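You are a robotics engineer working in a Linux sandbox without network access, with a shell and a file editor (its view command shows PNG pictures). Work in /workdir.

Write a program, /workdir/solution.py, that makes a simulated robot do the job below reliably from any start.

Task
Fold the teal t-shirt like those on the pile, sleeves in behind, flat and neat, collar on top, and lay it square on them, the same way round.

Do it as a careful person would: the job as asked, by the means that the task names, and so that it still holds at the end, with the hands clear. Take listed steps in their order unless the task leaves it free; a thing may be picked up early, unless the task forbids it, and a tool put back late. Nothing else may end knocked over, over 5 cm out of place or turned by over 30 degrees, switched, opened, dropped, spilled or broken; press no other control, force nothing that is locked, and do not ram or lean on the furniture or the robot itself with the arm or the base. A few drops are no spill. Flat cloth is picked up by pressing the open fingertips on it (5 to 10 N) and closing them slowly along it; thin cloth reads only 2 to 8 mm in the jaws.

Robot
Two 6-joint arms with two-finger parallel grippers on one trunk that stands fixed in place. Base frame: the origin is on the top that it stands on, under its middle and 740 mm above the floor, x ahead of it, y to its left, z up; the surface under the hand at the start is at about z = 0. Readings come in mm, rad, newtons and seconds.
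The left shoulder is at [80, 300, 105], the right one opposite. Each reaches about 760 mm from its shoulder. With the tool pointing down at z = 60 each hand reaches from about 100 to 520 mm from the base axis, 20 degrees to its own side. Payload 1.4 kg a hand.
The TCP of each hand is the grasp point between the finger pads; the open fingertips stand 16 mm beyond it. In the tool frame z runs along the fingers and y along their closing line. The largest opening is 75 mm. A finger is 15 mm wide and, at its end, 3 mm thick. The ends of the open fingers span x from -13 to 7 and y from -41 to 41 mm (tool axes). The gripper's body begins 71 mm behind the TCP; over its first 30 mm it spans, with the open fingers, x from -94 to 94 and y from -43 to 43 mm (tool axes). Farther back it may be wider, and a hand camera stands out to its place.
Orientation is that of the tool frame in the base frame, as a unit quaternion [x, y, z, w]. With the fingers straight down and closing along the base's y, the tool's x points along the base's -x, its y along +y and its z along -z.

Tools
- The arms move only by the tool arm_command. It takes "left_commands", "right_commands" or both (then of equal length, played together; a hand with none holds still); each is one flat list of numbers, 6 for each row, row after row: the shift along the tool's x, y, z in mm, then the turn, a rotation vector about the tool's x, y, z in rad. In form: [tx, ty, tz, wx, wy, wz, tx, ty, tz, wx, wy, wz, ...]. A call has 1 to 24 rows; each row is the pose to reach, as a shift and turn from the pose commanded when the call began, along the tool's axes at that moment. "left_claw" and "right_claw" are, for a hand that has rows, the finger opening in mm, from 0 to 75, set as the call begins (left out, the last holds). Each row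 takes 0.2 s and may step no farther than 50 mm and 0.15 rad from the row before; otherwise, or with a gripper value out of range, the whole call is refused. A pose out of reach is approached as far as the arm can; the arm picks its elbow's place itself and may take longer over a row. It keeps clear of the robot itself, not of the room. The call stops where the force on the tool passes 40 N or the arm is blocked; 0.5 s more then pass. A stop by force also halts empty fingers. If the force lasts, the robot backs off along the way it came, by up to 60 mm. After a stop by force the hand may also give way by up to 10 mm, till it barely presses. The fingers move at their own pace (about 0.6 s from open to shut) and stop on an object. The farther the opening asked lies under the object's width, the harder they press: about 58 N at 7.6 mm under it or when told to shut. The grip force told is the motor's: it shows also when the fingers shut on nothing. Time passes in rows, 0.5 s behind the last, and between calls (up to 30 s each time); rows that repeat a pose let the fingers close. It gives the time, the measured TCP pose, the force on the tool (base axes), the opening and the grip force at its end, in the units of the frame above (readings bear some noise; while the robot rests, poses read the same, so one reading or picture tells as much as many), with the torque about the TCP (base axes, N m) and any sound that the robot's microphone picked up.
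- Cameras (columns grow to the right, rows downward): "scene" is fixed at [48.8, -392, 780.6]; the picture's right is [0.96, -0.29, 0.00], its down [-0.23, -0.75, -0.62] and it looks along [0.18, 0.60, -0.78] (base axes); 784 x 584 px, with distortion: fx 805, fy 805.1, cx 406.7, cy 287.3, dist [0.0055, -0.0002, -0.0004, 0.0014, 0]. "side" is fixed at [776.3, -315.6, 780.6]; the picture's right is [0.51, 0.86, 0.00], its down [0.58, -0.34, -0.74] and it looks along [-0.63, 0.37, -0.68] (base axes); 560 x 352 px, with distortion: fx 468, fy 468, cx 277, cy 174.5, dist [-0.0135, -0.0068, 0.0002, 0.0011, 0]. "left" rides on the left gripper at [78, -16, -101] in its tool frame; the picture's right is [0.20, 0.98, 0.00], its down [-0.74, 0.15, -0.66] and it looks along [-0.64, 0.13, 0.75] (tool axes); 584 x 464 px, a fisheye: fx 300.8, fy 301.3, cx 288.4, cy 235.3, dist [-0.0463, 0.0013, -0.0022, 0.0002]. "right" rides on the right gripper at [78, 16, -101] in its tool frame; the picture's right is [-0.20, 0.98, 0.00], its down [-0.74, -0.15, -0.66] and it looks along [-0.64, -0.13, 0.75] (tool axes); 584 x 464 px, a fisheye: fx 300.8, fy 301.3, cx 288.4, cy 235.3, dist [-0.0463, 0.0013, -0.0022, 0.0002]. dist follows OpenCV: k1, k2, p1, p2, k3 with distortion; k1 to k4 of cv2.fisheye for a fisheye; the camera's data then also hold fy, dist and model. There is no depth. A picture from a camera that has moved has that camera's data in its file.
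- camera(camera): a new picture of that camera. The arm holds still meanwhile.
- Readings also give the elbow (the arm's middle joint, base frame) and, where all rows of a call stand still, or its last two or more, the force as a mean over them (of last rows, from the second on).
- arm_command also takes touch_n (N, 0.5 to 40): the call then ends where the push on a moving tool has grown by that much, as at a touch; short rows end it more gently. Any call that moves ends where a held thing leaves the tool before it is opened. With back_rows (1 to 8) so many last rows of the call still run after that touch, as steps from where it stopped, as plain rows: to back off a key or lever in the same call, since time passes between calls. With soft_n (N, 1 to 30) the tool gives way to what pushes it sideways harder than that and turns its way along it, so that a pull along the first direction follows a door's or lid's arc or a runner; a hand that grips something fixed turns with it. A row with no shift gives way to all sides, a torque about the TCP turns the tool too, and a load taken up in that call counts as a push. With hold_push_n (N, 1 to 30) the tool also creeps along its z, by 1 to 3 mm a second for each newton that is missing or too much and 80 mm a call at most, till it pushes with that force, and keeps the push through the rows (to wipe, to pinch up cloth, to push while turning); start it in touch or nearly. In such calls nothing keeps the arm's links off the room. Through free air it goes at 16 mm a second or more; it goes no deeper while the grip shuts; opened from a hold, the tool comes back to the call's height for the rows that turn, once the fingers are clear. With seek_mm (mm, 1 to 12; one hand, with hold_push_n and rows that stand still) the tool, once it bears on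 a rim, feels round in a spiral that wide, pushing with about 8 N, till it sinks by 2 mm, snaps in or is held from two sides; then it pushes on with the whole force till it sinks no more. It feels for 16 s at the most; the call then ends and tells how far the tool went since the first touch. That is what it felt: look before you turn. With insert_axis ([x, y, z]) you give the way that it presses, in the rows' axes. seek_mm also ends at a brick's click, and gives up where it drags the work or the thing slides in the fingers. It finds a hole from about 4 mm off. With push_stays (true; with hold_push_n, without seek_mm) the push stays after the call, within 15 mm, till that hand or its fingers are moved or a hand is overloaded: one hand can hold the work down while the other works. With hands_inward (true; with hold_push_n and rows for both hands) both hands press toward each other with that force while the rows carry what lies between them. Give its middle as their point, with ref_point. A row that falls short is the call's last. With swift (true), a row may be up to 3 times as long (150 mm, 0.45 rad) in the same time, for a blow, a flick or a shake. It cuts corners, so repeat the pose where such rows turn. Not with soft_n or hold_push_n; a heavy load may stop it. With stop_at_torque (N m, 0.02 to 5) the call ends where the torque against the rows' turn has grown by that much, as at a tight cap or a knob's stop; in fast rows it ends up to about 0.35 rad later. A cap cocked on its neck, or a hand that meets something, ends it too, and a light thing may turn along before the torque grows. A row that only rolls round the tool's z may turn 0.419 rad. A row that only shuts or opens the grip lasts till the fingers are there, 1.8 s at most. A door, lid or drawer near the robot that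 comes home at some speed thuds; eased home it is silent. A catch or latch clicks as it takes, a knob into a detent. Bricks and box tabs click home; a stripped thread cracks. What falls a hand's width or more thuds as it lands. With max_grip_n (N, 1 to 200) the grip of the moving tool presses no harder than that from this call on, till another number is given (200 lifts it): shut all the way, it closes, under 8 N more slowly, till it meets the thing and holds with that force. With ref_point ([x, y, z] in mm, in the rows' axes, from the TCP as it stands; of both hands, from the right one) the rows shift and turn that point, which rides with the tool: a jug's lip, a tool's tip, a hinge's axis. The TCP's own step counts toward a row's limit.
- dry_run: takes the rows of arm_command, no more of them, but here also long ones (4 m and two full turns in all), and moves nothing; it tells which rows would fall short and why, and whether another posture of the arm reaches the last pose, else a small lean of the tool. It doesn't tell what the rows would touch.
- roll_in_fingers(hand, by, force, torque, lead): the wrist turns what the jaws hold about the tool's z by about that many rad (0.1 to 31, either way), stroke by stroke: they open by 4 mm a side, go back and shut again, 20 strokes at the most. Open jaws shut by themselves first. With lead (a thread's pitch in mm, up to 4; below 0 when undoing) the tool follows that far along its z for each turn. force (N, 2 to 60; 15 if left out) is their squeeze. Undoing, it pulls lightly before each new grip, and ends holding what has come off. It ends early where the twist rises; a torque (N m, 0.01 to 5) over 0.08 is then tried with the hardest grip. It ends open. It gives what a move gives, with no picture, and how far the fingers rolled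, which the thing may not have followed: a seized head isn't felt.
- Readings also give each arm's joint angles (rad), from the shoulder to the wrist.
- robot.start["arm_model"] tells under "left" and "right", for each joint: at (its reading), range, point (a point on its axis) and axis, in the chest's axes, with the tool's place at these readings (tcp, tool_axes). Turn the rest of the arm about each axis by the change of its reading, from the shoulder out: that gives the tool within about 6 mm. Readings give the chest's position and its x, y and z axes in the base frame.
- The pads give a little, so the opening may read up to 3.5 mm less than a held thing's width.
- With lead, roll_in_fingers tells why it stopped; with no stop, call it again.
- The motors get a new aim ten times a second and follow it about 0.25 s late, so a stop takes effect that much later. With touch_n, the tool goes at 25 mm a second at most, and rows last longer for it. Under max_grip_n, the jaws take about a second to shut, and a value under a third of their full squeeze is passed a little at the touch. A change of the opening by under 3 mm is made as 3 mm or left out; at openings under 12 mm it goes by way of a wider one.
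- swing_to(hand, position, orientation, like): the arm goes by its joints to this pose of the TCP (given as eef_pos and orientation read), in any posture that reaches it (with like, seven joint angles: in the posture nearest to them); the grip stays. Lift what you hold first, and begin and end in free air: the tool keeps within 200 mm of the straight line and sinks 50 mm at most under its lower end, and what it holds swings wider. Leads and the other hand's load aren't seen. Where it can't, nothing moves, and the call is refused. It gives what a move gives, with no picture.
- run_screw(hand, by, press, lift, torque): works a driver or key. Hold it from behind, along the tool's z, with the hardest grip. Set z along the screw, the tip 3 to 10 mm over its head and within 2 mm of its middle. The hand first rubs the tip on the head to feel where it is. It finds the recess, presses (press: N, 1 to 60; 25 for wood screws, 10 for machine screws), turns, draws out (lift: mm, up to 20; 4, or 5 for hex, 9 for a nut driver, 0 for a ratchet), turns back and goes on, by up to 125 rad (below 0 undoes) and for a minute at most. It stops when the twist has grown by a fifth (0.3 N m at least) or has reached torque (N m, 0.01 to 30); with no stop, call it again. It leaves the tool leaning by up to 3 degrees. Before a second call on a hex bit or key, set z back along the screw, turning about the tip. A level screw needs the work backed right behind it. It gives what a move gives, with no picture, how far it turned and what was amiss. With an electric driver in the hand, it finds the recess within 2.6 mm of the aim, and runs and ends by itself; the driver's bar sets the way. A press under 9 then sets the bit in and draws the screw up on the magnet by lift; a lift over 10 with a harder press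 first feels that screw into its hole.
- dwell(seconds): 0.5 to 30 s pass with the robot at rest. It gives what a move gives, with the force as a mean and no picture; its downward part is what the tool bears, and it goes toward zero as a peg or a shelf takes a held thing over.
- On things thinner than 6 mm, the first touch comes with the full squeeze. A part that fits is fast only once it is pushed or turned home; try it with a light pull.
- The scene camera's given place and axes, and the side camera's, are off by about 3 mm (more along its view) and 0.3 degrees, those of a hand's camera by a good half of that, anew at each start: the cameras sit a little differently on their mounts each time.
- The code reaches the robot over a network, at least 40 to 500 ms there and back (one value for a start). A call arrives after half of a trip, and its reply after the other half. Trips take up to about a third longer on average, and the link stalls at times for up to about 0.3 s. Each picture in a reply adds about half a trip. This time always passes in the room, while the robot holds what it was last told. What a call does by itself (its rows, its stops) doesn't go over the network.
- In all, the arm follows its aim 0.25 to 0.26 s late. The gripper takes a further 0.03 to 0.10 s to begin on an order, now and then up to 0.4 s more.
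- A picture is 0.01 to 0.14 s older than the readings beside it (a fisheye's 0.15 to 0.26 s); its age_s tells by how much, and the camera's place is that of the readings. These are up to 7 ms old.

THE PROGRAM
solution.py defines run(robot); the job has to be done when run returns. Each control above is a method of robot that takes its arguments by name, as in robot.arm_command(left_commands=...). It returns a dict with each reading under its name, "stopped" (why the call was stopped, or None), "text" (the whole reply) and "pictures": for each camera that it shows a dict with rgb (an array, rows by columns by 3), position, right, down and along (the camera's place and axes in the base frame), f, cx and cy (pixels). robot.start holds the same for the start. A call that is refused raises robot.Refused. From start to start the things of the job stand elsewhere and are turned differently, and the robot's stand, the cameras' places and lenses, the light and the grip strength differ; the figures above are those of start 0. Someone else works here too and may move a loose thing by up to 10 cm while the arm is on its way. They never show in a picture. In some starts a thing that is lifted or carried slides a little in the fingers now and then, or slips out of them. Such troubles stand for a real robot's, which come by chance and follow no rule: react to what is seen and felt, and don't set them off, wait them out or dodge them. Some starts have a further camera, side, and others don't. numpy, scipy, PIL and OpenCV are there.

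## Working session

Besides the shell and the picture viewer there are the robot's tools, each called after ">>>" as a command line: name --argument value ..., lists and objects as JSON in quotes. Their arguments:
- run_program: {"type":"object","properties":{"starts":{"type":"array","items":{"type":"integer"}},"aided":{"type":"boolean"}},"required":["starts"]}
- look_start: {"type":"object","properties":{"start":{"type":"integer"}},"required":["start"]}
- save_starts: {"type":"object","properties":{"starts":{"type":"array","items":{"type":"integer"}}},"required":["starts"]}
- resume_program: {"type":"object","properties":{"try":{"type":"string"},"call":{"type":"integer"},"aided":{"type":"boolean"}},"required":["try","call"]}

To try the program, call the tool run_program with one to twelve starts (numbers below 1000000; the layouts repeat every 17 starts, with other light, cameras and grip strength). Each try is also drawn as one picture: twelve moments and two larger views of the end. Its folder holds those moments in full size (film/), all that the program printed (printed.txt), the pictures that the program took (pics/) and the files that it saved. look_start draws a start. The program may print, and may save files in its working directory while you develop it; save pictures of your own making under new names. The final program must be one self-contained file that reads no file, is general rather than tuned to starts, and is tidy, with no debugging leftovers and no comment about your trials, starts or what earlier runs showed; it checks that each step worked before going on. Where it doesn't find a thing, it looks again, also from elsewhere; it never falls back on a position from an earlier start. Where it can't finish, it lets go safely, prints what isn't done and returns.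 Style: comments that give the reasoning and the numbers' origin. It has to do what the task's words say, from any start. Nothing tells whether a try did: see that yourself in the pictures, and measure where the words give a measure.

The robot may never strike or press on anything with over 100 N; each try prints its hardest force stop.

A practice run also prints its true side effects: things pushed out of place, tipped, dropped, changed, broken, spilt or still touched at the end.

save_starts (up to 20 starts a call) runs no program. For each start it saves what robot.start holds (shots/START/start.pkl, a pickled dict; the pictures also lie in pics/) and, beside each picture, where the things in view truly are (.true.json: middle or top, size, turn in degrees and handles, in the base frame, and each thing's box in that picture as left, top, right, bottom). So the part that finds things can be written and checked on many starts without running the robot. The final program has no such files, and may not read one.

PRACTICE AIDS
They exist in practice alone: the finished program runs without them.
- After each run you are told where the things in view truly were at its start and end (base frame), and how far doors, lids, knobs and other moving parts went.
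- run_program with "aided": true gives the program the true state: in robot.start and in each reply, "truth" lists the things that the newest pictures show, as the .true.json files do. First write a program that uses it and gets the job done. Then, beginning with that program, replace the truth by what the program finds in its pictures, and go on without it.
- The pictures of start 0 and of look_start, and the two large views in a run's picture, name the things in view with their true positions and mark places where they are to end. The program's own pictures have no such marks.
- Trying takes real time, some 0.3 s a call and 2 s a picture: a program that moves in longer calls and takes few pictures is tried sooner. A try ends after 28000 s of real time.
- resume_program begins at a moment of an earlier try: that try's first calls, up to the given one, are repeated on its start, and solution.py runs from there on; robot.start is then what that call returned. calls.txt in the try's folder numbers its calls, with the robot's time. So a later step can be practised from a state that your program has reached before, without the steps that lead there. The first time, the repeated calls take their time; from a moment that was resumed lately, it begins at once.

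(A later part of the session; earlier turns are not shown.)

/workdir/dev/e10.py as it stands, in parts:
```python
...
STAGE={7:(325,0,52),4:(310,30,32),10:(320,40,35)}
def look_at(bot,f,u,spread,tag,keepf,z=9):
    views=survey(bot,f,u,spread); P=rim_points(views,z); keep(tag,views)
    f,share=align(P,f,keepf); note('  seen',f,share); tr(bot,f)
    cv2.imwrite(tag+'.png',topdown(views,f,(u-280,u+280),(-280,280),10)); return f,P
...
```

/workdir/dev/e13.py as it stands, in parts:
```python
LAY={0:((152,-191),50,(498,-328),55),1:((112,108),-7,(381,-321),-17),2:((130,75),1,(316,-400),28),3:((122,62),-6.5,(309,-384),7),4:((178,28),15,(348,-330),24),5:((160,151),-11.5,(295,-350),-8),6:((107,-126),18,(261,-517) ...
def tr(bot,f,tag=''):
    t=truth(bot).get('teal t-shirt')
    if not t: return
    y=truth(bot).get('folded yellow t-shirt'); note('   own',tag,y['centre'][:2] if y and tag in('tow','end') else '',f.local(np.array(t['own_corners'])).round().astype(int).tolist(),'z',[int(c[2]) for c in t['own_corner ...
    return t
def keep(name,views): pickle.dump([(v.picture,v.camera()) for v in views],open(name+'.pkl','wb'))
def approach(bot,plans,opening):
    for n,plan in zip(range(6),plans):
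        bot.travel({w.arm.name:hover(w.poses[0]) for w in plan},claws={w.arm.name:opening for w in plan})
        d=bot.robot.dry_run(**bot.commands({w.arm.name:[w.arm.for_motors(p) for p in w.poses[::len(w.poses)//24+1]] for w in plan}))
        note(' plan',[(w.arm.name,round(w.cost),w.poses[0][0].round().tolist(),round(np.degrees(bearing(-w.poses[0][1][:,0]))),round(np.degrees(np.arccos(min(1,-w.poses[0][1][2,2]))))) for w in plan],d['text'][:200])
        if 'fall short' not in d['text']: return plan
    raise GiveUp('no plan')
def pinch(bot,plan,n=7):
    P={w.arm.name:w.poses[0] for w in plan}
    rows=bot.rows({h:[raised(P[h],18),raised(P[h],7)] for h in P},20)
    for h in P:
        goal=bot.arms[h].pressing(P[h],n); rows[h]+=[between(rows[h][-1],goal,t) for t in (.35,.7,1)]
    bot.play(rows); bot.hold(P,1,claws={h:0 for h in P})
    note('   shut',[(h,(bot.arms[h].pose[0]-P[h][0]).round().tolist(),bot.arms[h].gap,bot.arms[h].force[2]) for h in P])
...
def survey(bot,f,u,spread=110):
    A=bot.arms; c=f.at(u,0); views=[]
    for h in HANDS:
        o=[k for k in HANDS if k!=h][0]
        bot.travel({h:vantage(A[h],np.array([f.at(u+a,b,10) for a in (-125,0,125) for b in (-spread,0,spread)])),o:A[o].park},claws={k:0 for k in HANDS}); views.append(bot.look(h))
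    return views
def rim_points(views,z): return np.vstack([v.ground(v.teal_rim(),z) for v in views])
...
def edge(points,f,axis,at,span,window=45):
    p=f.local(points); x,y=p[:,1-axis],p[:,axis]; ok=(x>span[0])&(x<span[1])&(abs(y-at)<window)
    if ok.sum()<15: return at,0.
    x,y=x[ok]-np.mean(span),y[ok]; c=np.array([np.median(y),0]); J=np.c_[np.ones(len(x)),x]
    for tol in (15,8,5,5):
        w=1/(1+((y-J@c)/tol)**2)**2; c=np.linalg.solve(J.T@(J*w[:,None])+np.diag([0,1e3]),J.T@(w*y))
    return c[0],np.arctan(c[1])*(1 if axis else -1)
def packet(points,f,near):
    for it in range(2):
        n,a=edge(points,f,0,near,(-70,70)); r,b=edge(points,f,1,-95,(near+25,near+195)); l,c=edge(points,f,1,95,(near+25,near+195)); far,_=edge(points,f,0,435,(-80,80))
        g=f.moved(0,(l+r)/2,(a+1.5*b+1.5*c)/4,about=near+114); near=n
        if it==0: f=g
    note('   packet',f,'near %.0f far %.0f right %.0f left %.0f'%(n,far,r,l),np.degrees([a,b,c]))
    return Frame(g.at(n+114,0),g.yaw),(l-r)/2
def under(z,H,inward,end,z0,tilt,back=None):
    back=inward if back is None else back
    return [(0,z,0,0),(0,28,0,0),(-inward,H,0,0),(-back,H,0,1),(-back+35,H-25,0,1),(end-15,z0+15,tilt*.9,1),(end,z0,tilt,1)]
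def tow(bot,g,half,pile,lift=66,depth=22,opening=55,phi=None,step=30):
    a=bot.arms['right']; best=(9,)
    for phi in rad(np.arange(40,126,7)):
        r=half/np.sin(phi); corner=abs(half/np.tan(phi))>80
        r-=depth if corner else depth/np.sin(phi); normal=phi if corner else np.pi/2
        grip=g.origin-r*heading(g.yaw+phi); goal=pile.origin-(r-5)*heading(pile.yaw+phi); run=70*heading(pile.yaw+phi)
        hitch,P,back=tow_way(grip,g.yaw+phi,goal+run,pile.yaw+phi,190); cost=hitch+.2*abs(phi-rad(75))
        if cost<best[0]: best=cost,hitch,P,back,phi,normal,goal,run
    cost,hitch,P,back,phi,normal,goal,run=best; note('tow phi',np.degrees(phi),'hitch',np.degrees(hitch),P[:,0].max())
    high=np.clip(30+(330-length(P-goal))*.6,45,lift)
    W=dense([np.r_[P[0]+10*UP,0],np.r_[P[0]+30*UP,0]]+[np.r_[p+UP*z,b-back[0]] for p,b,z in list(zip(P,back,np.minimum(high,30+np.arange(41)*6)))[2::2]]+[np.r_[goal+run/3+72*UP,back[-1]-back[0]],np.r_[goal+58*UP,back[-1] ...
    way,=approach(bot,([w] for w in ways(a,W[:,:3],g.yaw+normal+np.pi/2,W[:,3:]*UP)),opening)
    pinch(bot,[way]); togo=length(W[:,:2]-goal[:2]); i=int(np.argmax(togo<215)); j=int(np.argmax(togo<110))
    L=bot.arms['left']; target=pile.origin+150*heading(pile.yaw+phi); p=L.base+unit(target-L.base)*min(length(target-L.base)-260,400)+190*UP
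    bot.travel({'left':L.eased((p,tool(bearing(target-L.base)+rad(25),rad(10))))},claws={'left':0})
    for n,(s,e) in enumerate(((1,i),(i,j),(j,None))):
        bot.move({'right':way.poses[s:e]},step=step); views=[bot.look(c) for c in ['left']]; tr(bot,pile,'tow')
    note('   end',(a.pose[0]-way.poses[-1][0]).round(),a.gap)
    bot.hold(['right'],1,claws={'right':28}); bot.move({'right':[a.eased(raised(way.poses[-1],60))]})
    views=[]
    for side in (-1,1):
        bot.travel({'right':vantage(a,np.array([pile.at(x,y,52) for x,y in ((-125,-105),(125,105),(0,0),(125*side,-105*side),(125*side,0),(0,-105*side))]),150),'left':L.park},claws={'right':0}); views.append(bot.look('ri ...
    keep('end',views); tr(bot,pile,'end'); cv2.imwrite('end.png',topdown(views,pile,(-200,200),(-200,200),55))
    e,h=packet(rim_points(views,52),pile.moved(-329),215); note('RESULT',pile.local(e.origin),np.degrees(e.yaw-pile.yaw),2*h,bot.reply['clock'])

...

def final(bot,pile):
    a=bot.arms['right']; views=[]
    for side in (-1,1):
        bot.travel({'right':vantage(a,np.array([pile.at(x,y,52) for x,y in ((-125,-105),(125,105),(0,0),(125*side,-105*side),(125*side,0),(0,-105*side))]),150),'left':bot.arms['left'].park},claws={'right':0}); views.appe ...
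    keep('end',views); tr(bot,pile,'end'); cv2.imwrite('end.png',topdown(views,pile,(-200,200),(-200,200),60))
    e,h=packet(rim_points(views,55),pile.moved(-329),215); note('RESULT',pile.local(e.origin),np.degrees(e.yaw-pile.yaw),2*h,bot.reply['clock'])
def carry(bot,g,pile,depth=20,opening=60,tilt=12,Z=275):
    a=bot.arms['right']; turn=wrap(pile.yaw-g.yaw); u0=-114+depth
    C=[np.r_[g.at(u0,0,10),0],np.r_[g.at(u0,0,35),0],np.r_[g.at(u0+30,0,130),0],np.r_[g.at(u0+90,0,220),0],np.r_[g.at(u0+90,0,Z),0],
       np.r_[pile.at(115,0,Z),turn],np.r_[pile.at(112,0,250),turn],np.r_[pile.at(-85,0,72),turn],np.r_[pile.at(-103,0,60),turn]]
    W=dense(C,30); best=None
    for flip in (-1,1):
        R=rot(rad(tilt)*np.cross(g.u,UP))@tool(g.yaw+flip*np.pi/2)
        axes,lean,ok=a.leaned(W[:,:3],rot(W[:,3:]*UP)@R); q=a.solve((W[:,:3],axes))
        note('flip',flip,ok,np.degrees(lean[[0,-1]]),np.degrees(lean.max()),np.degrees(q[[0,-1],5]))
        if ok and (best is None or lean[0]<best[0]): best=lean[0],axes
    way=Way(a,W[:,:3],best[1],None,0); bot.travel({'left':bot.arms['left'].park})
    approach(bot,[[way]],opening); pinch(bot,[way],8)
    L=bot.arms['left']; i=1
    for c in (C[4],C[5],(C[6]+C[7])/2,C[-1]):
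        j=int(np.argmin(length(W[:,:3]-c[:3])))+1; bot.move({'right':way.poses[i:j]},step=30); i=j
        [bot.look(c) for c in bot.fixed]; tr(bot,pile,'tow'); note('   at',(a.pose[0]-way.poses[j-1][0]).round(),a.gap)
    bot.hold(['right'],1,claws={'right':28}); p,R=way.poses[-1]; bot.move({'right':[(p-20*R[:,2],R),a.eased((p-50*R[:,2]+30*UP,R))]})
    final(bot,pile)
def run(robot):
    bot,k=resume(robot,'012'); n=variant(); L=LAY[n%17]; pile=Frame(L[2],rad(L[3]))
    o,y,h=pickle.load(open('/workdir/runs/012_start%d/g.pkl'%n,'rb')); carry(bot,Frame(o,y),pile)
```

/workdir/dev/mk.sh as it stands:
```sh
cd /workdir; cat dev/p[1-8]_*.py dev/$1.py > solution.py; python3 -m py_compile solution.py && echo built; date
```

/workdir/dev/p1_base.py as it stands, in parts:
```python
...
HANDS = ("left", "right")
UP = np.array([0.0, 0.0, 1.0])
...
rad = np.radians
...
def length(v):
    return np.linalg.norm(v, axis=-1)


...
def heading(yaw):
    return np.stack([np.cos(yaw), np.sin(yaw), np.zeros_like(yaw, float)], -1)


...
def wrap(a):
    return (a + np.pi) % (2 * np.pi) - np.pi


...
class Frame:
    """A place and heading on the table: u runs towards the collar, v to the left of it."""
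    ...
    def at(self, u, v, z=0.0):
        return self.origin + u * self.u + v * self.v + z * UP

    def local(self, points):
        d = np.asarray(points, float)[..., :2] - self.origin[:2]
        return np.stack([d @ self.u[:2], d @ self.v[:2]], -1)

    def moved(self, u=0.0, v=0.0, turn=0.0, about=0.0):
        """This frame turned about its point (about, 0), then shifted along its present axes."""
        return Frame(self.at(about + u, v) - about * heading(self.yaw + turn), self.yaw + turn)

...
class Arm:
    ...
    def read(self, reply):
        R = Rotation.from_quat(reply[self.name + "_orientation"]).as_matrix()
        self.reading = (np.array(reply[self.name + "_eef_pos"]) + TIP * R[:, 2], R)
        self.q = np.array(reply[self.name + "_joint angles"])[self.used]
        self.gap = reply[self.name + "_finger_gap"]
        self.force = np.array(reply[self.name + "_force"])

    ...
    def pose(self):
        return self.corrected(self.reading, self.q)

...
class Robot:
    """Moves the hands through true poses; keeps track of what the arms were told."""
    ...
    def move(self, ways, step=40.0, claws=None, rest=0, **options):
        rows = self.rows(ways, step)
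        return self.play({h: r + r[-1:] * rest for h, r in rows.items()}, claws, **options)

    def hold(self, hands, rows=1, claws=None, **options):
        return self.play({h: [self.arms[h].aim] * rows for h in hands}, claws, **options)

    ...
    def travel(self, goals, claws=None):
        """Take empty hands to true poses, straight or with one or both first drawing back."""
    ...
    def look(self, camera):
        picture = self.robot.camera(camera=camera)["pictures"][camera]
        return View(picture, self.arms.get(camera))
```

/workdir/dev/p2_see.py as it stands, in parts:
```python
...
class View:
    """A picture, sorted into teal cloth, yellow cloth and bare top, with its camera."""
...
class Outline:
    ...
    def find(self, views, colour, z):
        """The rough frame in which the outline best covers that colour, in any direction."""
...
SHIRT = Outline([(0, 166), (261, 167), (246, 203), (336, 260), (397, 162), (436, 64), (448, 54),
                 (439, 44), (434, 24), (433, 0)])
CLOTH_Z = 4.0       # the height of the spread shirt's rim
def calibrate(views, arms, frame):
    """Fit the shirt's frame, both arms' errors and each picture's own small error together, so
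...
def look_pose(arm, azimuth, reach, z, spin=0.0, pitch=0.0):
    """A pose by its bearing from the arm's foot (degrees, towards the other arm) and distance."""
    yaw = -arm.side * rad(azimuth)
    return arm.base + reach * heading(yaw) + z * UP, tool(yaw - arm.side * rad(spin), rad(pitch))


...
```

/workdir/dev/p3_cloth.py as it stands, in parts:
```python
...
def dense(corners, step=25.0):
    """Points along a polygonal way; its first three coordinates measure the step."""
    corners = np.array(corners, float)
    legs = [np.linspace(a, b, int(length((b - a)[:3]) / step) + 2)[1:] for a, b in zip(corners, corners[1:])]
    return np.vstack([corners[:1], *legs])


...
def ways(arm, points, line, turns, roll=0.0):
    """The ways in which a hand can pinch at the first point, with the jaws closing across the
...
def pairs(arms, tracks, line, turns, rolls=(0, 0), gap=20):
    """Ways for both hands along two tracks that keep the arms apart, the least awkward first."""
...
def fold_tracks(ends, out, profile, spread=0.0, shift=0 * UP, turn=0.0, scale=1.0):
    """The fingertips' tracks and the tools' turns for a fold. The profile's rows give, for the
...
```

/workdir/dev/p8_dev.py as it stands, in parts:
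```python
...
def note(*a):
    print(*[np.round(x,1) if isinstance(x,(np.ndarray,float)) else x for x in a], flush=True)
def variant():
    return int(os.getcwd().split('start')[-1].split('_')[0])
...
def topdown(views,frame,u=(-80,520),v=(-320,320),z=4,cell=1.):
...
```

```bash
cd /workdir/dev; python3 - <<'E'
s=open('e13.py').read()
s=s[:s.index('def tow(')]
s=s.replace("def under(z,H,inward,end,z0,tilt,back=None):","def under_old(z,H,inward,end,z0,tilt,back=None):")
e=open('e13.py').read(); s+=e[e.index('def final('):e.index('def carry(')]
e=open('e10.py').read(); s+=e[e.index('def look_at('):e.index('def run(')]
s+='''
def clearance(points,pile):
    p=abs(pile.local(points))-[115,95]; return length(np.maximum(p,0)).min()
def side_tracks(f,s,g,vh=84,vs=82,H=150):
    prof=[(0,3,0,0),(0,28,0,0),(-H-15,H,0,0),(-H+20,H-25,0,0),(-28,32,0,.1),(-15,22,0,.95),(-5,8,0,1)]
    return fold_tracks([f.at(50,s*vh),f.at(385,s*vs)],s*f.v,prof,shift=g.at(217,s*83)-f.at(217,s*83),turn=g.yaw-f.yaw,scale=.65)
def cost(plan): return sum(w.cost for w in plan) if plan else np.inf
def plan_sides(A,f,pile):
    best=(np.inf,)
    for s in (-1,1):
        for d,t in ((0,0),(40,0),(80,0),(120,0),(160,0),(40,10),(80,10),(120,10)):
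            g=f.moved(0,s*d,rad(t),about=217); c=.15*d+t+5*(s>0)
            if clearance(np.array([g.at(u,s*90) for u in range(0,440,40)]),pile)<50 or c>best[0]: continue
            c+=cost(next(pairs(A,*side_tracks(g,-s,g),gap=35),None))
            if c<best[0]: c+=cost(next(pairs(A,*side_tracks(f,s,g),gap=35),None))
            if c<best[0]: best=c,s,g,d,t
    note('sides',best); return best[1:3]
def hang_tracks(a,b,offsets,z,floor,depth,L=225,end=24,low=18):
    """a: frame at the grip line; b: frame at the near edge's goal"""
    turn=wrap(b.yaw-a.yaw); Z=floor+L+12
    up=[(0,z),(0,z+25),(0,L+12)] if depth is None else [(0,z),(0,z+25),(30,130),(90,L-5),(90,Z)]
    C=[np.r_[a.at(u,0,h),0] for u,h in up]+[np.r_[b.at(u,0,floor+h),turn] for u,h in ((L+8,L+12),(L+4,L-15),(end+18,low+12),(end,low))]
    W=dense(C,30); W=np.vstack([W,W[-1]+[0,0,20,0],W[-1]+[0,0,55,0]])
    return [W[:,:3]+v*heading(a.yaw+W[:,3]+np.pi/2) for v in offsets],W[:,3:]*UP
def carry_ways(A,g,pile,depth=20,roll=12,z=10):
    (T,),turns=hang_tracks(g.moved(depth),pile.moved(-114),[0],z,42,depth if depth else None)
    return [[w] for w in ways(A['right'],T,g.yaw-np.pi/2,turns,rad(roll))]
def half_pairs(A,f,g,k,half):
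    if k==0:
        T,turns=hang_tracks(f.moved(218),g,[half-16,16-half],5,0,None,L=228,end=25,low=22); return pairs(A,T,f.yaw,turns,(-rad(10),rad(10)),gap=30)
    T,turns=hang_tracks(f.moved(203),g,[half-20,20-half],5,0,None,L=222,end=15,low=14); return pairs(A,T,f.yaw+np.pi/2,turns,gap=22)
def plan_half(A,f,pile,k,half):
    C=[]
    for x in (215,255,295):
        for y in (-120,-80,-40,0):
            for yaw in (0,12,24,36,50):
                g=Frame((x,y),rad(yaw))
                if clearance(np.array([g.at(u,-95) for u in range(0,240,40)]),pile)<45: continue
                w=carry_ways(A,g,pile); C.append((cost(w[0] if w else None)+.25*abs(np.degrees(wrap(g.yaw-f.yaw)))+.03*length(g.at(220,0)-f.at(218,0)),len(C),g))
    best=(np.inf,)
    for c,_,g in sorted(C)[:20]:
        c+=cost(next(half_pairs(A,f,g,k,half),None))
        if c<best[0]: best=c,g
    note('stage',best); return best[1]
def perform(bot,plans,opening,tag,f=None,free=28,n=7):
    note(tag); plan=approach(bot,plans,opening); pinch(bot,plan,n); i=1
    if f is not None:
        z=np.array([p[0][2] for p in plan[0].poses]); i=int(np.nonzero(z>z.max()-1)[0][-1])+1
        bot.move({w.arm.name:w.poses[1:i] for w in plan},step=32); [bot.look(c) for c in bot.fixed]; tr(bot,f,'hang')
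    bot.move({w.arm.name:w.poses[i:-2] for w in plan},step=32)
    note('   down',[(w.arm.name,(w.arm.pose[0]-w.poses[-3][0]).round().tolist(),w.arm.gap) for w in plan],bot.reply['clock'])
    H=[w.arm.name for w in plan]; bot.hold(H,1,claws={h:free for h in H}); bot.move({w.arm.name:w.poses[-2:] for w in plan},step=30)
def run(robot):
    n=variant(); k=n//17%3; L=LAY[n%17]; pile=Frame(L[2],rad(L[3]))
    import sys; sys.stdout=open('log.txt','w'); note('variant',k)
    bot=Robot(robot); A=bot.arms
    views=[View(robot.start['pictures'][c],A.get(c)) for c in robot.start['pictures']]
    for a in [(15,330,125,35),(55,170,130,-35),(30,400,100,10,20)]:
        bot.travel({h:look_pose(A[h],*a) for h in HANDS},claws={h:0 for h in HANDS}); views+=[bot.look(h) for h in HANDS]
    f,sc=SHIRT.find(views,'teal',CLOTH_Z); f,sh=calibrate(views,A,f); note(f,bot.reply['clock'])
    pickle.dump({h:A[h].error for h in HANDS},open('err.pkl','wb')); keep('first',views)
    try:
        s,g=plan_sides(A,f,pile); v=(84,82) if k<2 else (80,76)
        perform(bot,pairs(A,*side_tracks(f,s,g,*v),gap=33),40,'side')
        f,P=look_at(bot,g,220,100,'a0',lambda u,v:s*v<50,6); note('  edge',edge(P,f,1,s*88,(40,400)))
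        perform(bot,pairs(A,*side_tracks(f,-s,f,*v),gap=30),40,'side')
        f,P=look_at(bot,f,220,100,'a1',lambda u,v:abs(v)<55,6)
        l,a=edge(P,f,1,88,(40,400)); r,b=edge(P,f,1,-88,(40,400)); f=f.moved(0,(l+r)/2,(a+b)/2,about=220); note('  edges',l,r,np.degrees([a,b]),f)
        pickle.dump((f.origin,f.yaw,(l-r)/2),open('f.pkl','wb'))
        if k==2:
            bot.travel({'left':A['left'].park}); perform(bot,carry_ways(A,f.moved(203),pile,0,0,5),70,'single',pile,n=8)
        else:
            g=plan_half(A,f,pile,k,(l-r)/2); perform(bot,half_pairs(A,f,g,k,(l-r)/2),50 if k==0 else 60,'half',g,35 if k==0 else 28)
            f=g.moved(-205); views=survey(bot,f,320); keep('half',views); tr(bot,f,'half'); cv2.imwrite('half.png',topdown(views,f,(120,520),(-200,200),15))
            g,half=packet(rim_points(views,12),f,205); pickle.dump((g.origin,g.yaw,half),open('g.pkl','wb'))
            bot.travel({'left':A['left'].park}); perform(bot,carry_ways(A,g.moved(-114),pile),60,'carry',pile,n=8)
        final(bot,pile)
    except GiveUp as e: note('gave up',e)
'''
open('e14.py','w').write(s)
E
sh mk.sh e14; time python3 mock.py $(seq 0 16); for n in $(seq 0 16); do grep -E "sides|stage|plan" /tmp/m_start$n/log.txt | cut -c1-150; echo; done
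```

```text
built
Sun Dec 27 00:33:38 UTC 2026
0 clock 92 calls 38 []
1 clock 92 calls 38 []
2 clock 88 calls 38 []
3 clock 87 calls 38 []
4 clock 88 calls 38 []
5 clock 91 calls 38 []
6 clock 94 calls 39 []
7 clock 84 calls 38 []
8 clock 90 calls 38 []
9 clock 94 calls 39 []
10 clock 91 calls 39 []
11 clock 87 calls 38 []
12 clock 86 calls 38 []
13 clock 96 calls 38 []
14 clock 90 calls 39 []
15 clock 89 calls 38 []
16 clock 88 calls 39 []
sides (np.float64(31.427649531905672), 1, (121, -165, 50.0 deg), 40, 0)
 plan [('right', 1, [120.0, -99.0, 3.0], 50, 0), ('left', 8, [337.0, 157.0, 3.0], 50, 0)] 
 plan [('right', 6, [218.0, -181.0, 3.0], 50, 10), ('left', 5, [432.0, 77.0, 3.0], 50, 0)] 
stage (np.float64(37.17516841855273), (215, -120, 50.0 deg))
 plan [('left', 7, [206.0, 48.0, 5.0], -130, 10), ('right', 11, [317.0, -45.0, 5.0], 50, 10)] 
 plan [('right', 15, [228.0, -105.0, 10.0], -42, 16)] 

sides (np.float64(73.49909018335144), -1, (97, -11, -7.0 deg), 120, 0)
 plan [('left', 3, [151.0, 19.0, 3.0], -7, 0), ('right', 21, [484.0, -20.0, 3.0], -7, 20)] 
 plan [('right', 9, [157.0, 66.0, 3.0], 173, 10), ('left', 20, [489.0, 23.0, 3.0], -7, 20)] 
stage (np.float64(34.14149812621157), (215, -40, 0.0 deg))
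 plan [('left', 11, [323.0, 34.0, 5.0], -5, 14), ('right', 9, [305.0, -109.0, 5.0], -9, 14)] 
 plan [('right', 10, [235.0, -40.0, 10.0], 90, 12)] 

sides (np.float64(72.88454490485782), -1, (135, -3, 11.0 deg), 40, 10)
 plan [('right', 5, [181.0, -8.0, 3.0], 1, 0), ('left', 27, [516.0, -0.0, 3.0], 1, 28)] 
 plan [('right', 3, [168.0, 89.0, 3.0], 11, 0), ('left', 16, [497.0, 151.0, 3.0], 11, 20)] 
stage (np.float64(36.336466186156585), (215, -120, 24.0 deg))
 plan [('left', 9, [335.0, 110.0, 5.0], 11, 10), ('right', 10, [362.0, -32.0, 5.0], 11, 10)] 
 plan [('right', 11, [233.0, -112.0, 10.0], -66, 12)] 

sides (np.float64(72.14461795021691), -1, (117, 22, -6.5 deg), 40, 0)
 plan [('left', 3, [162.0, -27.0, 3.0], -6, 0), ('right', 19, [495.0, -63.0, 3.0], -6, 20)] 
 plan [('left', 3, [177.0, 100.0, 3.0], -7, 0), ('right', 41, [509.0, 60.0, 3.0], -7, 44)] 
stage (np.float64(41.1293052420735), (215, -120, 24.0 deg))
 plan [('left', 10, [342.0, 69.0, 5.0], -7, 10), ('right', 11, [326.0, -74.0, 5.0], -7, 10)] 
 plan [('right', 10, [233.0, -112.0, 10.0], -66, 12)] 

sides (np.float64(77.07461475163251), -1, (201, -46, 25.0 deg), 40, 10)
 plan [('right', 4, [248.0, -40.0, 3.0], 15, 0), ('left', 37, [571.0, 48.0, 3.0], 15, 36)] 
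 plan [('right', 2, [211.0, 51.0, 3.0], 25, 0), ('left', 18, [516.0, 191.0, 3.0], 25, 20)] 
stage (np.float64(32.5611878400271), (215, -120, 24.0 deg))
 plan [('left', 9, [368.0, 111.0, 5.0], 25, 10), ('right', 10, [429.0, -19.0, 5.0], 23, 14)] 
 plan [('right', 11, [233.0, -112.0, 10.0], -66, 12)] 

sides (np.float64(108.13861273954507), -1, (128, -6, -11.5 deg), 160, 0)
 plan [('left', 5, [192.0, 59.0, 3.0], -11, 10), ('right', 48, [521.0, -6.0, 3.0], -1, 28)] 
 plan [('left', 3, [194.0, 67.0, 3.0], -12, 0), ('right', 28, [522.0, -2.0, 3.0], -12, 36)] 
stage (np.float64(35.039589650176325), (215, -40, 0.0 deg))
 plan [('left', 11, [356.0, 21.0, 5.0], -10, 14), ('right', 9, [327.0, -120.0, 5.0], -13, 14)] 
 plan [('right', 10, [235.0, -40.0, 10.0], 90, 12)] 

sides (np.float64(58.075595329110925), 1, (70, -12, 18.0 deg), 120, 0)
 plan [('right', 8, [129.0, -31.0, 3.0], 18, 10), ('left', 14, [448.0, 71.0, 3.0], 18, 10)] 
 plan [('right', 3, [143.0, -76.0, 3.0], 18, 0), ('left', 11, [461.0, 29.0, 3.0], 18, 20)] 
stage (np.float64(35.416999689684395), (215, -80, 24.0 deg))
 plan [('left', 8, [255.0, 124.0, 5.0], 18, 10), ('right', 11, [299.0, -13.0, 5.0], 16, 14)] 
 plan [('right', 10, [233.0, -72.0, 10.0], 114, 12)] 

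sides (np.float64(14.823203427195084), -1, (226, -108, 57.0 deg), 0, 0)
 plan [('right', 1, [324.0, -112.0, 3.0], 57, 0), ('left', 6, [504.0, 170.0, 3.0], 57, 10)] 
 plan [('right', 0, [183.0, -20.0, 3.0], 57, 0), ('left', 8, [367.0, 260.0, 3.0], 57, 0)] 
stage (np.float64(37.14218556271133), (215, -120, 50.0 deg))
 plan [('left', 7, [284.0, 114.0, 5.0], -123, 10), ('right', 15, [405.0, 36.0, 5.0], 53, 22)] 
 plan [('right', 12, [228.0, -105.0, 10.0], -42, 16)] 

sides (np.float64(88.39757353519519), -1, (172, -35, 12.0 deg), 80, 10)
 plan [('right', 5, [218.0, -0.0, 3.0], 2, 0), ('left', 37, [553.0, 13.0, 3.0], 2, 36)] 
 plan [('right', 3, [204.0, 57.0, 3.0], 12, 0), ('left', 22, [532.0, 125.0, 3.0], 12, 20)] 
stage (np.float64(34.350792624203656), (215, -120, 24.0 deg))
 plan [('left', 9, [371.0, 80.0, 5.0], 12, 10), ('right', 10, [401.0, -61.0, 5.0], 12, 10)] 
 plan [('right', 11, [233.0, -112.0, 10.0], -66, 12)] 

sides (np.float64(56.7702230497488), -1, (156, 14, 18.0 deg), 0, 0)
 plan [('right', 4, [230.0, -50.0, 3.0], 18, 0), ('left', 28, [547.0, 55.0, 3.0], 18, 36)] 
 plan [('right', 3, [178.0, 109.0, 3.0], 18, 0), ('left', 16, [497.0, 211.0, 3.0], 18, 20)] 
stage (np.float64(32.259944293098926), (215, -80, 24.0 deg))
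 plan [('left', 8, [341.0, 150.0, 5.0], 18, 10), ('right', 11, [386.0, 13.0, 5.0], 16, 14)] 
 plan [('right', 9, [233.0, -72.0, 10.0], 114, 12)] 

sides (np.float64(50.34225644952788), -1, (108, -17, 11.5 deg), 0, 0)
 plan [('right', 3, [174.0, -89.0, 3.0], 12, 0), ('left', 28, [502.0, -21.0, 3.0], 12, 36)] 
 plan [('right', 3, [140.0, 75.0, 3.0], 11, 0), ('left', 16, [469.0, 140.0, 3.0], 11, 20)] 
stage (np.float64(31.798162439529662), (215, -40, 12.0 deg))
 plan [('left', 9, [307.0, 97.0, 5.0], 11, 10), ('right', 9, [336.0, -44.0, 5.0], 10, 14)] 
 plan [('right', 10, [235.0, -36.0, 10.0], 102, 12)] 

sides (np.float64(59.78031391499449), -1, (160, 0, 17.0 deg), 0, 0)
 plan [('right', 2, [232.0, -66.0, 3.0], 17, 0), ('left', 33, [552.0, 34.0, 3.0], 17, 36)] 
 plan [('right', 11, [183.0, 95.0, 3.0], 17, 20), ('left', 12, [504.0, 191.0, 3.0], 17, 10)] 
stage (np.float64(35.48475209239462), (215, -120, 24.0 deg))
 plan [('left', 9, [347.0, 133.0, 5.0], 17, 10), ('right', 11, [390.0, -5.0, 5.0], 15, 14)] 
 plan [('right', 11, [233.0, -112.0, 10.0], -66, 12)] 

sides (np.float64(19.554177116529992), -1, (151, -200, 56.0 deg), 0, 0)
 plan [('right', 1, [249.0, -206.0, 3.0], 56, 0), ('left', 6, [434.0, 73.0, 3.0], 56, 0)] 
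 plan [('right', 6, [109.0, -112.0, 3.0], 56, 10), ('left', 7, [298.0, 165.0, 3.0], 56, 0)] 
stage (np.float64(38.22141516610175), (215, -80, 50.0 deg))
 plan [('left', 9, [213.0, 21.0, 5.0], -124, 10), ('right', 12, [333.0, -60.0, 5.0], 54, 14)] 
 plan [('right', 12, [228.0, -65.0, 10.0], -40, 12)] 

sides (np.float64(22.475981363683907), -1, (161, -45, 40.0 deg), 0, 0)
 plan [('right', 1, [253.0, -77.0, 3.0], 40, 0), ('left', 11, [509.0, 140.0, 3.0], 40, 20)] 
 plan [('right', 2, [145.0, 51.0, 3.0], 40, 0), ('left', 9, [403.0, 265.0, 3.0], 40, 0)] 
stage (np.float64(36.800893172439466), (215, -120, 36.0 deg))
 plan [('left', 8, [282.0, 150.0, 5.0], -140, 10), ('right', 10, [374.0, 40.0, 5.0], 38, 14)] 
 plan [('right', 15, [231.0, -108.0, 10.0], -56, 16)] 

sides (np.float64(95.15412656006052), -1, (133, 51, -20.0 deg), 120, 0)
 plan [('left', 5, [192.0, 68.0, 3.0], -20, 10), ('right', 29, [508.0, -45.0, 3.0], -20, 28)] 
 plan [('left', 2, [209.0, 113.0, 3.0], -20, 0), ('right', 41, [523.0, -3.0, 3.0], -20, 44)] 
stage (np.float64(38.2606693909717), (215, -40, 0.0 deg))
 plan [('left', 11, [362.0, 44.0, 5.0], -18, 14), ('right', 9, [313.0, -91.0, 5.0], -22, 14)] 
 plan [('right', 10, [235.0, -40.0, 10.0], 90, 12)] 

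sides (np.float64(66.99671619848554), -1, (120, 19, -19.0 deg), 120, 0)
 plan [('left', 3, [179.0, 36.0, 3.0], -19, 0), ('right', 21, [496.0, -71.0, 3.0], -19, 20)] 
 plan [('left', 2, [195.0, 82.0, 3.0], -19, 0), ('right', 23, [511.0, -29.0, 3.0], -19, 28)] 
stage (np.float64(74.86456709040587), (255, -80, 24.0 deg))
 plan [('left', 10, [349.0, 16.0, 5.0], -19, 10), ('right', 14, [303.0, -121.0, 5.0], -21, 14)] 
 plan [('right', 37, [273.0, -72.0, 10.0], -74, 17)] 

sides (np.float64(63.04878627587518), -1, (148, -17, -12.0 deg), 40, 0)
 plan [('left', 3, [187.0, -71.0, 3.0], -12, 0), ('right', 18, [516.0, -138.0, 3.0], -12, 20)] 
 plan [('left', 4, [214.0, 55.0, 3.0], -12, 0), ('right', 33, [541.0, -17.0, 3.0], -12, 36)] 
stage (np.float64(43.83852447729256), (215, -120, 24.0 deg))
 plan [('left', 11, [376.0, 8.0, 5.0], -10, 14), ('right', 11, [346.0, -133.0, 5.0], -12, 10)] 
 plan [('right', 11, [233.0, -112.0, 10.0], -66, 12)] 

real	4m9.259s
user	4m4.556s
sys	0m5.767s
```

```bash
cd /workdir/dev; (python3 mock.py 44 46 48 40 &  python3 mock.py 21 17 22 28; wait); for n in 44 46 48 40 21 17 22 28; do grep -E "stage|plan" /tmp/m_start$n/log.txt | tail -n +3| cut -c1-150; echo; done
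```

```text
44 clock 68 calls 30 []
46 clock 63 calls 29 []
48 clock 65 calls 29 []
40 clock 70 calls 30 []
21 clock 88 calls 38 []
17 clock 92 calls 38 []
22 clock 91 calls 38 []
28 clock 87 calls 38 []
 plan [('right', 11, [307.0, 23.0, 5.0], 102, 0)] 

 plan [('right', 14, [265.0, -32.0, 5.0], -34, 10)] 

 plan [('right', 12, [324.0, -18.0, 5.0], 70, 0)] 

 plan [('right', 13, [263.0, 51.0, 5.0], 108, 0)] 

stage (np.float64(44.88675231262318), (215, -120, 24.0 deg))
 plan [('left', 19, [357.0, 101.0, 5.0], -65, 28), ('right', 12, [414.0, -22.0, 5.0], 115, 10)] 
 plan [('right', 11, [233.0, -112.0, 10.0], -66, 12)] 

stage (np.float64(50.57034816180091), (215, -120, 50.0 deg))
 plan [('left', 17, [200.0, 34.0, 5.0], -40, 28), ('right', 15, [304.0, -53.0, 5.0], 140, 10)] 
 plan [('right', 15, [228.0, -105.0, 10.0], -42, 16)] 

stage (np.float64(52.04494115909496), (215, -80, 12.0 deg))
 plan [('left', 15, [341.0, 20.0, 5.0], -102, 20), ('right', 18, [313.0, -113.0, 5.0], 78, 20)] 
 plan [('right', 10, [235.0, -76.0, 10.0], 102, 12)] 

stage (np.float64(47.70747390820872), (215, -120, 24.0 deg))
 plan [('left', 13, [334.0, 124.0, 5.0], -73, 20), ('right', 18, [374.0, -6.0, 5.0], 107, 20)] 
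 plan [('right', 11, [233.0, -112.0, 10.0], -66, 12)] 
```

>>> run_program --starts '[1,2,7,15,17,21,22,28,40,44,46,48]' --aided true

```text
start 1: the program ran to its end; ended at 118 s after 61 calls; force stops 0; side effects: none; picture: runs/017_start1/film.png
truly, at the start (base frame, mm): teal t-shirt middle [342.0, 78.0, 2.0], its own corners (two of the hem, then the upper outer ends) [[134.0, 273.0, 2.0], [91.0, -57.0, 2.0], [423.0, -187.0, 3.0], [489.0, 313.0, 3.0]], the middle of its top edge [543.0, 52.0, 2.0], 100% lying open; folded yellow t-shirt middle [381.0, -321.0, 31.0], turned -107.0 degrees; folded red t-shirt middle [388.0, -331.0, 10.0], turned -109.0 degrees; button tin middle [670.0, -460.0, 146.0], turned -90.0 degrees; starch tin middle [670.0, 520.0, 159.0], turned -90.0 degrees; soap tin middle [670.0, 650.0, 139.0], turned -90.0 degrees
truly, at the end (base frame, mm): teal t-shirt middle [402.0, -321.0, 57.0], its own corners (two of the hem, then the upper outer ends) [[446.0, -333.0, 45.0], [436.0, -359.0, 55.0], [481.0, -371.0, 43.0], [492.0, -275.0, 46.0]], the middle of its top edge [493.0, -370.0, 36.0], 30% lying open; folded yellow t-shirt middle [381.0, -321.0, 31.0], turned -107.0 degrees; folded red t-shirt middle [388.0, -331.0, 10.0], turned -109.0 degrees; button tin middle [670.0, -460.0, 146.0], turned -90.0 degrees; starch tin middle [670.0, 520.0, 159.0], turned -90.0 degrees

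start 2: the program ran to its end; ended at 117 s after 61 calls; force stops 0; side effects: none; picture: runs/017_start2/film.png
truly, at the start (base frame, mm): teal t-shirt middle [361.0, 81.0, 2.0], its own corners (two of the hem, then the upper outer ends) [[126.0, 242.0, 2.0], [133.0, -91.0, 2.0], [481.0, -168.0, 3.0], [470.0, 336.0, 3.0]], the middle of its top edge [564.0, 86.0, 2.0], 100% lying open; folded yellow t-shirt middle [316.0, -400.0, 31.0], turned -62.0 degrees; folded red t-shirt middle [328.0, -405.0, 10.0], turned -64.0 degrees; button tin middle [670.0, -460.0, 146.0], turned -90.0 degrees; starch tin middle [670.0, 520.0, 159.0], turned -90.0 degrees; soap tin middle [670.0, 650.0, 139.0], turned -90.0 degrees
truly, at the end (base frame, mm): teal t-shirt middle [327.0, -386.0, 51.0], its own corners (two of the hem, then the upper outer ends) [[384.0, -340.0, 43.0], [350.0, -447.0, 48.0], [401.0, -418.0, 43.0], [327.0, -276.0, 1.0]], the middle of its top edge [434.0, -348.0, 41.0], 34% lying open; folded yellow t-shirt middle [316.0, -400.0, 31.0], turned -62.0 degrees; folded red t-shirt middle [328.0, -405.0, 10.0], turned -64.0 degrees; button tin middle [670.0, -460.0, 146.0], turned -90.0 degrees; starch tin middle [670.0, 520.0, 159.0], turned -90.0 degrees

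start 7: the program ran to its end; ended at 108 s after 60 calls; force stops 0; side effects: none; picture: runs/017_start7/film.png
truly, at the start (base frame, mm): teal t-shirt middle [353.0, 84.0, 2.0], its own corners (two of the hem, then the upper outer ends) [[89.0, -23.0, 2.0], [364.0, -193.0, 7.0], [628.0, 45.0, 3.0], [202.0, 316.0, 2.0]], the middle of its top edge [462.0, 255.0, 2.0], 100% lying open; folded yellow t-shirt middle [423.0, -302.0, 31.0], turned -16.0 degrees; folded red t-shirt middle [435.0, -297.0, 10.0], turned -18.0 degrees; starch tin middle [177.0, 559.0, 159.0], turned -45.0 degrees
truly, at the end (base frame, mm): teal t-shirt middle [427.0, -235.0, 56.0], its own corners (two of the hem, then the upper outer ends) [[348.0, -215.0, 35.0], [441.0, -234.0, 43.0], [474.0, -192.0, 20.0], [372.0, -124.0, 1.0]], the middle of its top edge [493.0, -145.0, 5.0], 28% lying open; folded yellow t-shirt middle [423.0, -302.0, 31.0], turned -16.0 degrees; folded red t-shirt middle [435.0, -297.0, 10.0], turned -18.0 degrees; starch tin middle [177.0, 559.0, 159.0], turned -45.0 degrees; soap tin middle [85.0, 651.0, 139.0], turned -45.0 degrees

start 15: the program ran to its end; ended at 119 s after 60 calls; force stops 0; side effects: none; picture: runs/017_start15/film.png
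truly, at the start (base frame, mm): teal t-shirt middle [378.0, 57.0, 2.0], its own corners (two of the hem, then the upper outer ends) [[213.0, 290.0, 2.0], [105.0, -25.0, 2.0], [405.0, -219.0, 3.0], [568.0, 259.0, 3.0]], the middle of its top edge [570.0, -9.0, 2.0], 100% lying open; folded yellow t-shirt middle [271.0, -352.0, 31.0], turned -65.0 degrees; folded red t-shirt middle [283.0, -356.0, 10.0], turned -68.0 degrees; starch tin middle [620.0, 470.0, 159.0], turned -90.0 degrees; button tin middle [620.0, -510.0, 146.0], turned -90.0 degrees; soap tin middle [620.0, 600.0, 139.0], turned -90.0 degrees
truly, at the end (base frame, mm): teal t-shirt middle [295.0, -351.0, 57.0], its own corners (two of the hem, then the upper outer ends) [[383.0, -286.0, 37.0], [325.0, -374.0, 45.0], [357.0, -380.0, 43.0], [326.0, -225.0, 3.0]], the middle of its top edge [386.0, -318.0, 31.0], 30% lying open; folded yellow t-shirt middle [271.0, -352.0, 31.0], turned -65.0 degrees; folded red t-shirt middle [283.0, -356.0, 10.0], turned -68.0 degrees; starch tin middle [620.0, 470.0, 159.0], turned -90.0 degrees; button tin middle [620.0, -510.0, 146.0], turned -90.0 degrees; soap tin middle [620.0, 600.0, 139.0], turned -90.0 degrees

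start 17: the program ran to its end; ended at 119 s after 60 calls; force stops 0; side effects: none; picture: runs/017_start17/film.png
truly, at the start (base frame, mm): teal t-shirt middle [302.0, -14.0, 2.0], its own corners (two of the hem, then the upper outer ends) [[25.0, -83.0, 2.0], [279.0, -299.0, 2.0], [568.0, -90.0, 3.0], [183.0, 236.0, 3.0]], the middle of its top edge [433.0, 140.0, 2.0], 100% lying open; folded yellow t-shirt middle [498.0, -328.0, 31.0], turned -35.0 degrees; folded red t-shirt middle [507.0, -318.0, 10.0], turned -37.0 degrees; starch tin middle [177.0, 559.0, 159.0], turned -45.0 degrees
truly, at the end (base frame, mm): teal t-shirt middle [507.0, -331.0, 57.0], its own corners (two of the hem, then the upper outer ends) [[536.0, -276.0, 51.0], [530.0, -312.0, 45.0], [549.0, -291.0, 44.0], [590.0, -263.0, 43.0]], the middle of its top edge [621.0, -268.0, 60.0], 27% lying open; folded yellow t-shirt middle [498.0, -328.0, 31.0], turned -35.0 degrees; folded red t-shirt middle [507.0, -318.0, 10.0], turned -37.0 degrees; starch tin middle [177.0, 559.0, 159.0], turned -45.0 degrees; soap tin middle [85.0, 651.0, 139.0], turned -45.0 degrees

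start 21: the program ran to its end; ended at 121 s after 60 calls; force stops 0; side effects: none; picture: runs/017_start21/film.png
truly, at the start (base frame, mm): teal t-shirt middle [402.0, 90.0, 2.0], its own corners (two of the hem, then the upper outer ends) [[134.0, 189.0, 2.0], [223.0, -132.0, 2.0], [579.0, -123.0, 3.0], [445.0, 363.0, 3.0]], the middle of its top edge [597.0, 143.0, 2.0], 100% lying open; folded yellow t-shirt middle [348.0, -330.0, 31.0], turned -66.0 degrees; folded red t-shirt middle [360.0, -333.0, 10.0], turned -69.0 degrees; button tin middle [670.0, -460.0, 146.0], turned -90.0 degrees; starch tin middle [670.0, 520.0, 159.0], turned -90.0 degrees; soap tin middle [670.0, 650.0, 139.0], turned -90.0 degrees
truly, at the end (base frame, mm): teal t-shirt middle [339.0, -337.0, 57.0], its own corners (two of the hem, then the upper outer ends) [[391.0, -283.0, 43.0], [397.0, -316.0, 47.0], [386.0, -299.0, 48.0], [420.0, -339.0, 57.0]], the middle of its top edge [453.0, -296.0, 45.0], 28% lying open; folded yellow t-shirt middle [348.0, -330.0, 31.0], turned -66.0 degrees; folded red t-shirt middle [360.0, -333.0, 10.0], turned -69.0 degrees; button tin middle [670.0, -460.0, 146.0], turned -90.0 degrees; starch tin middle [670.0, 520.0, 159.0], turned -90.0 degrees

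start 22: the program ran to its end; ended at 122 s after 61 calls; force stops 0; side effects: none; picture: runs/017_start22/film.png
truly, at the start (base frame, mm): teal t-shirt middle [387.0, 105.0, 2.0], its own corners (two of the hem, then the upper outer ends) [[193.0, 314.0, 2.0], [127.0, -12.0, 2.0], [449.0, -165.0, 3.0], [550.0, 329.0, 3.0]], the middle of its top edge [586.0, 64.0, 2.0], 100% lying open; folded yellow t-shirt middle [295.0, -350.0, 31.0], turned -98.0 degrees; folded red t-shirt middle [304.0, -365.0, 10.0], turned -101.0 degrees; starch tin middle [670.0, 520.0, 159.0], turned -90.0 degrees; soap tin middle [670.0, 650.0, 139.0], turned -90.0 degrees
truly, at the end (base frame, mm): teal t-shirt middle [296.0, -352.0, 57.0], its own corners (two of the hem, then the upper outer ends) [[363.0, -295.0, 52.0], [383.0, -380.0, 48.0], [349.0, -336.0, 53.0], [357.0, -399.0, 61.0]], the middle of its top edge [410.0, -373.0, 40.0], 28% lying open; folded yellow t-shirt middle [295.0, -350.0, 31.0], turned -98.0 degrees; folded red t-shirt middle [304.0, -365.0, 10.0], turned -101.0 degrees; button tin middle [670.0, -460.0, 146.0], turned -90.0 degrees

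start 28: the program ran to its end; ended at 128 s after 60 calls; force stops 0; side effects: none; picture: runs/017_start28/film.png
truly, at the start (base frame, mm): teal t-shirt middle [382.0, 68.0, 2.0], its own corners (two of the hem, then the upper outer ends) [[112.0, 160.0, 2.0], [209.0, -159.0, 2.0], [565.0, -140.0, 3.0], [418.0, 342.0, 3.0]], the middle of its top edge [576.0, 127.0, 2.0], 100% lying open; folded yellow t-shirt middle [299.0, -408.0, 31.0], turned -76.0 degrees; folded red t-shirt middle [312.0, -407.0, 10.0], turned -78.0 degrees; button tin middle [620.0, -460.0, 146.0], turned -90.0 degrees; starch tin middle [620.0, 520.0, 159.0], turned -90.0 degrees; soap tin middle [620.0, 650.0, 139.0], turned -90.0 degrees
truly, at the end (base frame, mm): teal t-shirt middle [303.0, -412.0, 57.0], its own corners (two of the hem, then the upper outer ends) [[377.0, -357.0, 54.0], [345.0, -454.0, 45.0], [366.0, -386.0, 43.0], [398.0, -421.0, 45.0]], the middle of its top edge [427.0, -404.0, 43.0], 29% lying open; folded yellow t-shirt middle [299.0, -408.0, 31.0], turned -76.0 degrees; folded red t-shirt middle [312.0, -407.0, 10.0], turned -78.0 degrees; button tin middle [620.0, -460.0, 146.0], turned -90.0 degrees

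start 40: the program ran to its end; ended at 100 s after 47 calls; force stops 0; side effects: none; picture: runs/017_start40/film.png
truly, at the start (base frame, mm): teal t-shirt middle [328.0, -55.0, 2.0], its own corners (two of the hem, then the upper outer ends) [[56.0, 32.0, 2.0], [159.0, -285.0, 2.0], [514.0, -260.0, 3.0], [359.0, 220.0, 3.0]], the middle of its top edge [521.0, 7.0, 2.0], 100% lying open; starch tin middle [570.0, 370.0, 159.0], turned -90.0 degrees; soap tin middle [570.0, 500.0, 139.0], turned -90.0 degrees; folded yellow t-shirt middle [261.0, -517.0, 31.0], turned -116.0 degrees; folded red t-shirt middle [265.0, -524.0, 10.0], turned -119.0 degrees; button tin middle [570.0, -610.0, 146.0], turned -90.0 degrees
truly, at the end (base frame, mm): teal t-shirt middle [260.0, -515.0, 59.0], its own corners (two of the hem, then the upper outer ends) [[344.0, -527.0, 46.0], [307.0, -546.0, 50.0], [330.0, -519.0, 61.0], [294.0, -568.0, 47.0]], the middle of its top edge [369.0, -570.0, 31.0], 23% lying open; folded yellow t-shirt middle [261.0, -517.0, 31.0], turned -116.0 degrees; folded red t-shirt middle [265.0, -524.0, 10.0], turned -119.0 degrees; starch tin middle [570.0, 370.0, 159.0], turned -90.0 degrees; soap tin middle [570.0, 500.0, 139.0], turned -90.0 degrees; button tin middle [570.0, -610.0, 146.0], turned -90.0 degrees

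start 44: the program ran to its end; ended at 90 s after 47 calls; force stops 0; side effects: none; picture: runs/017_start44/film.png
truly, at the start (base frame, mm): teal t-shirt middle [335.0, 29.0, 2.0], its own corners (two of the hem, then the upper outer ends) [[75.0, 146.0, 2.0], [141.0, -180.0, 2.0], [498.0, -195.0, 3.0], [397.0, 299.0, 3.0]], the middle of its top edge [534.0, 70.0, 2.0], 100% lying open; folded yellow t-shirt middle [287.0, -400.0, 31.0], turned -118.0 degrees; folded red t-shirt middle [291.0, -407.0, 10.0], turned -120.0 degrees; starch tin middle [620.0, 470.0, 159.0], turned -90.0 degrees; button tin middle [620.0, -510.0, 146.0], turned -90.0 degrees; soap tin middle [620.0, 600.0, 139.0], turned -90.0 degrees
truly, at the end (base frame, mm): teal t-shirt middle [282.0, -398.0, 58.0], its own corners (two of the hem, then the upper outer ends) [[369.0, -419.0, 46.0], [331.0, -424.0, 50.0], [351.0, -391.0, 67.0], [314.0, -463.0, 55.0]], the middle of its top edge [393.0, -452.0, 40.0], 24% lying open; folded yellow t-shirt middle [287.0, -400.0, 31.0], turned -118.0 degrees; folded red t-shirt middle [291.0, -407.0, 10.0], turned -120.0 degrees; starch tin middle [620.0, 470.0, 159.0], turned -90.0 degrees; soap tin middle [620.0, 600.0, 139.0], turned -90.0 degrees; button tin middle [620.0, -510.0, 146.0], turned -90.0 degrees

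start 46: the program ran to its end; ended at 86 s after 46 calls; force stops 0; side effects: none; picture: runs/017_start46/film.png
truly, at the start (base frame, mm): teal t-shirt middle [280.0, -7.0, 2.0], its own corners (two of the hem, then the upper outer ends) [[13.0, -108.0, 2.0], [290.0, -292.0, 2.0], [553.0, -51.0, 3.0], [133.0, 228.0, 3.0]], the middle of its top edge [392.0, 162.0, 2.0], 100% lying open; folded yellow t-shirt middle [421.0, -280.0, 31.0], turned -24.0 degrees; folded red t-shirt middle [431.0, -273.0, 10.0], turned -27.0 degrees; starch tin middle [177.0, 559.0, 159.0], turned -45.0 degrees
truly, at the end (base frame, mm): teal t-shirt middle [420.0, -282.0, 58.0], its own corners (two of the hem, then the upper outer ends) [[438.0, -211.0, 47.0], [445.0, -255.0, 55.0], [413.0, -208.0, 60.0], [486.0, -268.0, 43.0]], the middle of its top edge [497.0, -184.0, 34.0], 25% lying open; folded yellow t-shirt middle [421.0, -280.0, 31.0], turned -24.0 degrees; folded red t-shirt middle [431.0, -273.0, 10.0], turned -27.0 degrees; starch tin middle [177.0, 559.0, 159.0], turned -45.0 degrees; soap tin middle [85.0, 651.0, 139.0], turned -45.0 degrees

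start 48: the program ran to its end; ended at 83 s after 46 calls; force stops 0; side effects: none; picture: runs/017_start48/film.png
truly, at the start (base frame, mm): teal t-shirt middle [392.0, 85.0, 2.0], its own corners (two of the hem, then the upper outer ends) [[231.0, 321.0, 2.0], [117.0, 8.0, 2.0], [413.0, -191.0, 3.0], [586.0, 283.0, 3.0]], the middle of its top edge [582.0, 16.0, 2.0], 100% lying open; folded yellow t-shirt middle [318.0, -377.0, 31.0], turned -98.0 degrees; folded red t-shirt middle [326.0, -393.0, 10.0], turned -100.0 degrees; button tin middle [670.0, -460.0, 146.0], turned -90.0 degrees; starch tin middle [670.0, 520.0, 159.0], turned -90.0 degrees; soap tin middle [670.0, 650.0, 139.0], turned -90.0 degrees
truly, at the end (base frame, mm): teal t-shirt middle [314.0, -380.0, 60.0], its own corners (two of the hem, then the upper outer ends) [[394.0, -379.0, 48.0], [393.0, -394.0, 45.0], [373.0, -408.0, 58.0], [360.0, -425.0, 68.0]], the middle of its top edge [421.0, -388.0, 43.0], 23% lying open; folded yellow t-shirt middle [318.0, -377.0, 31.0], turned -98.0 degrees; folded red t-shirt middle [326.0, -393.0, 10.0], turned -100.0 degrees; button tin middle [670.0, -460.0, 146.0], turned -90.0 degrees; starch tin middle [670.0, 520.0, 159.0], turned -90.0 degrees
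```

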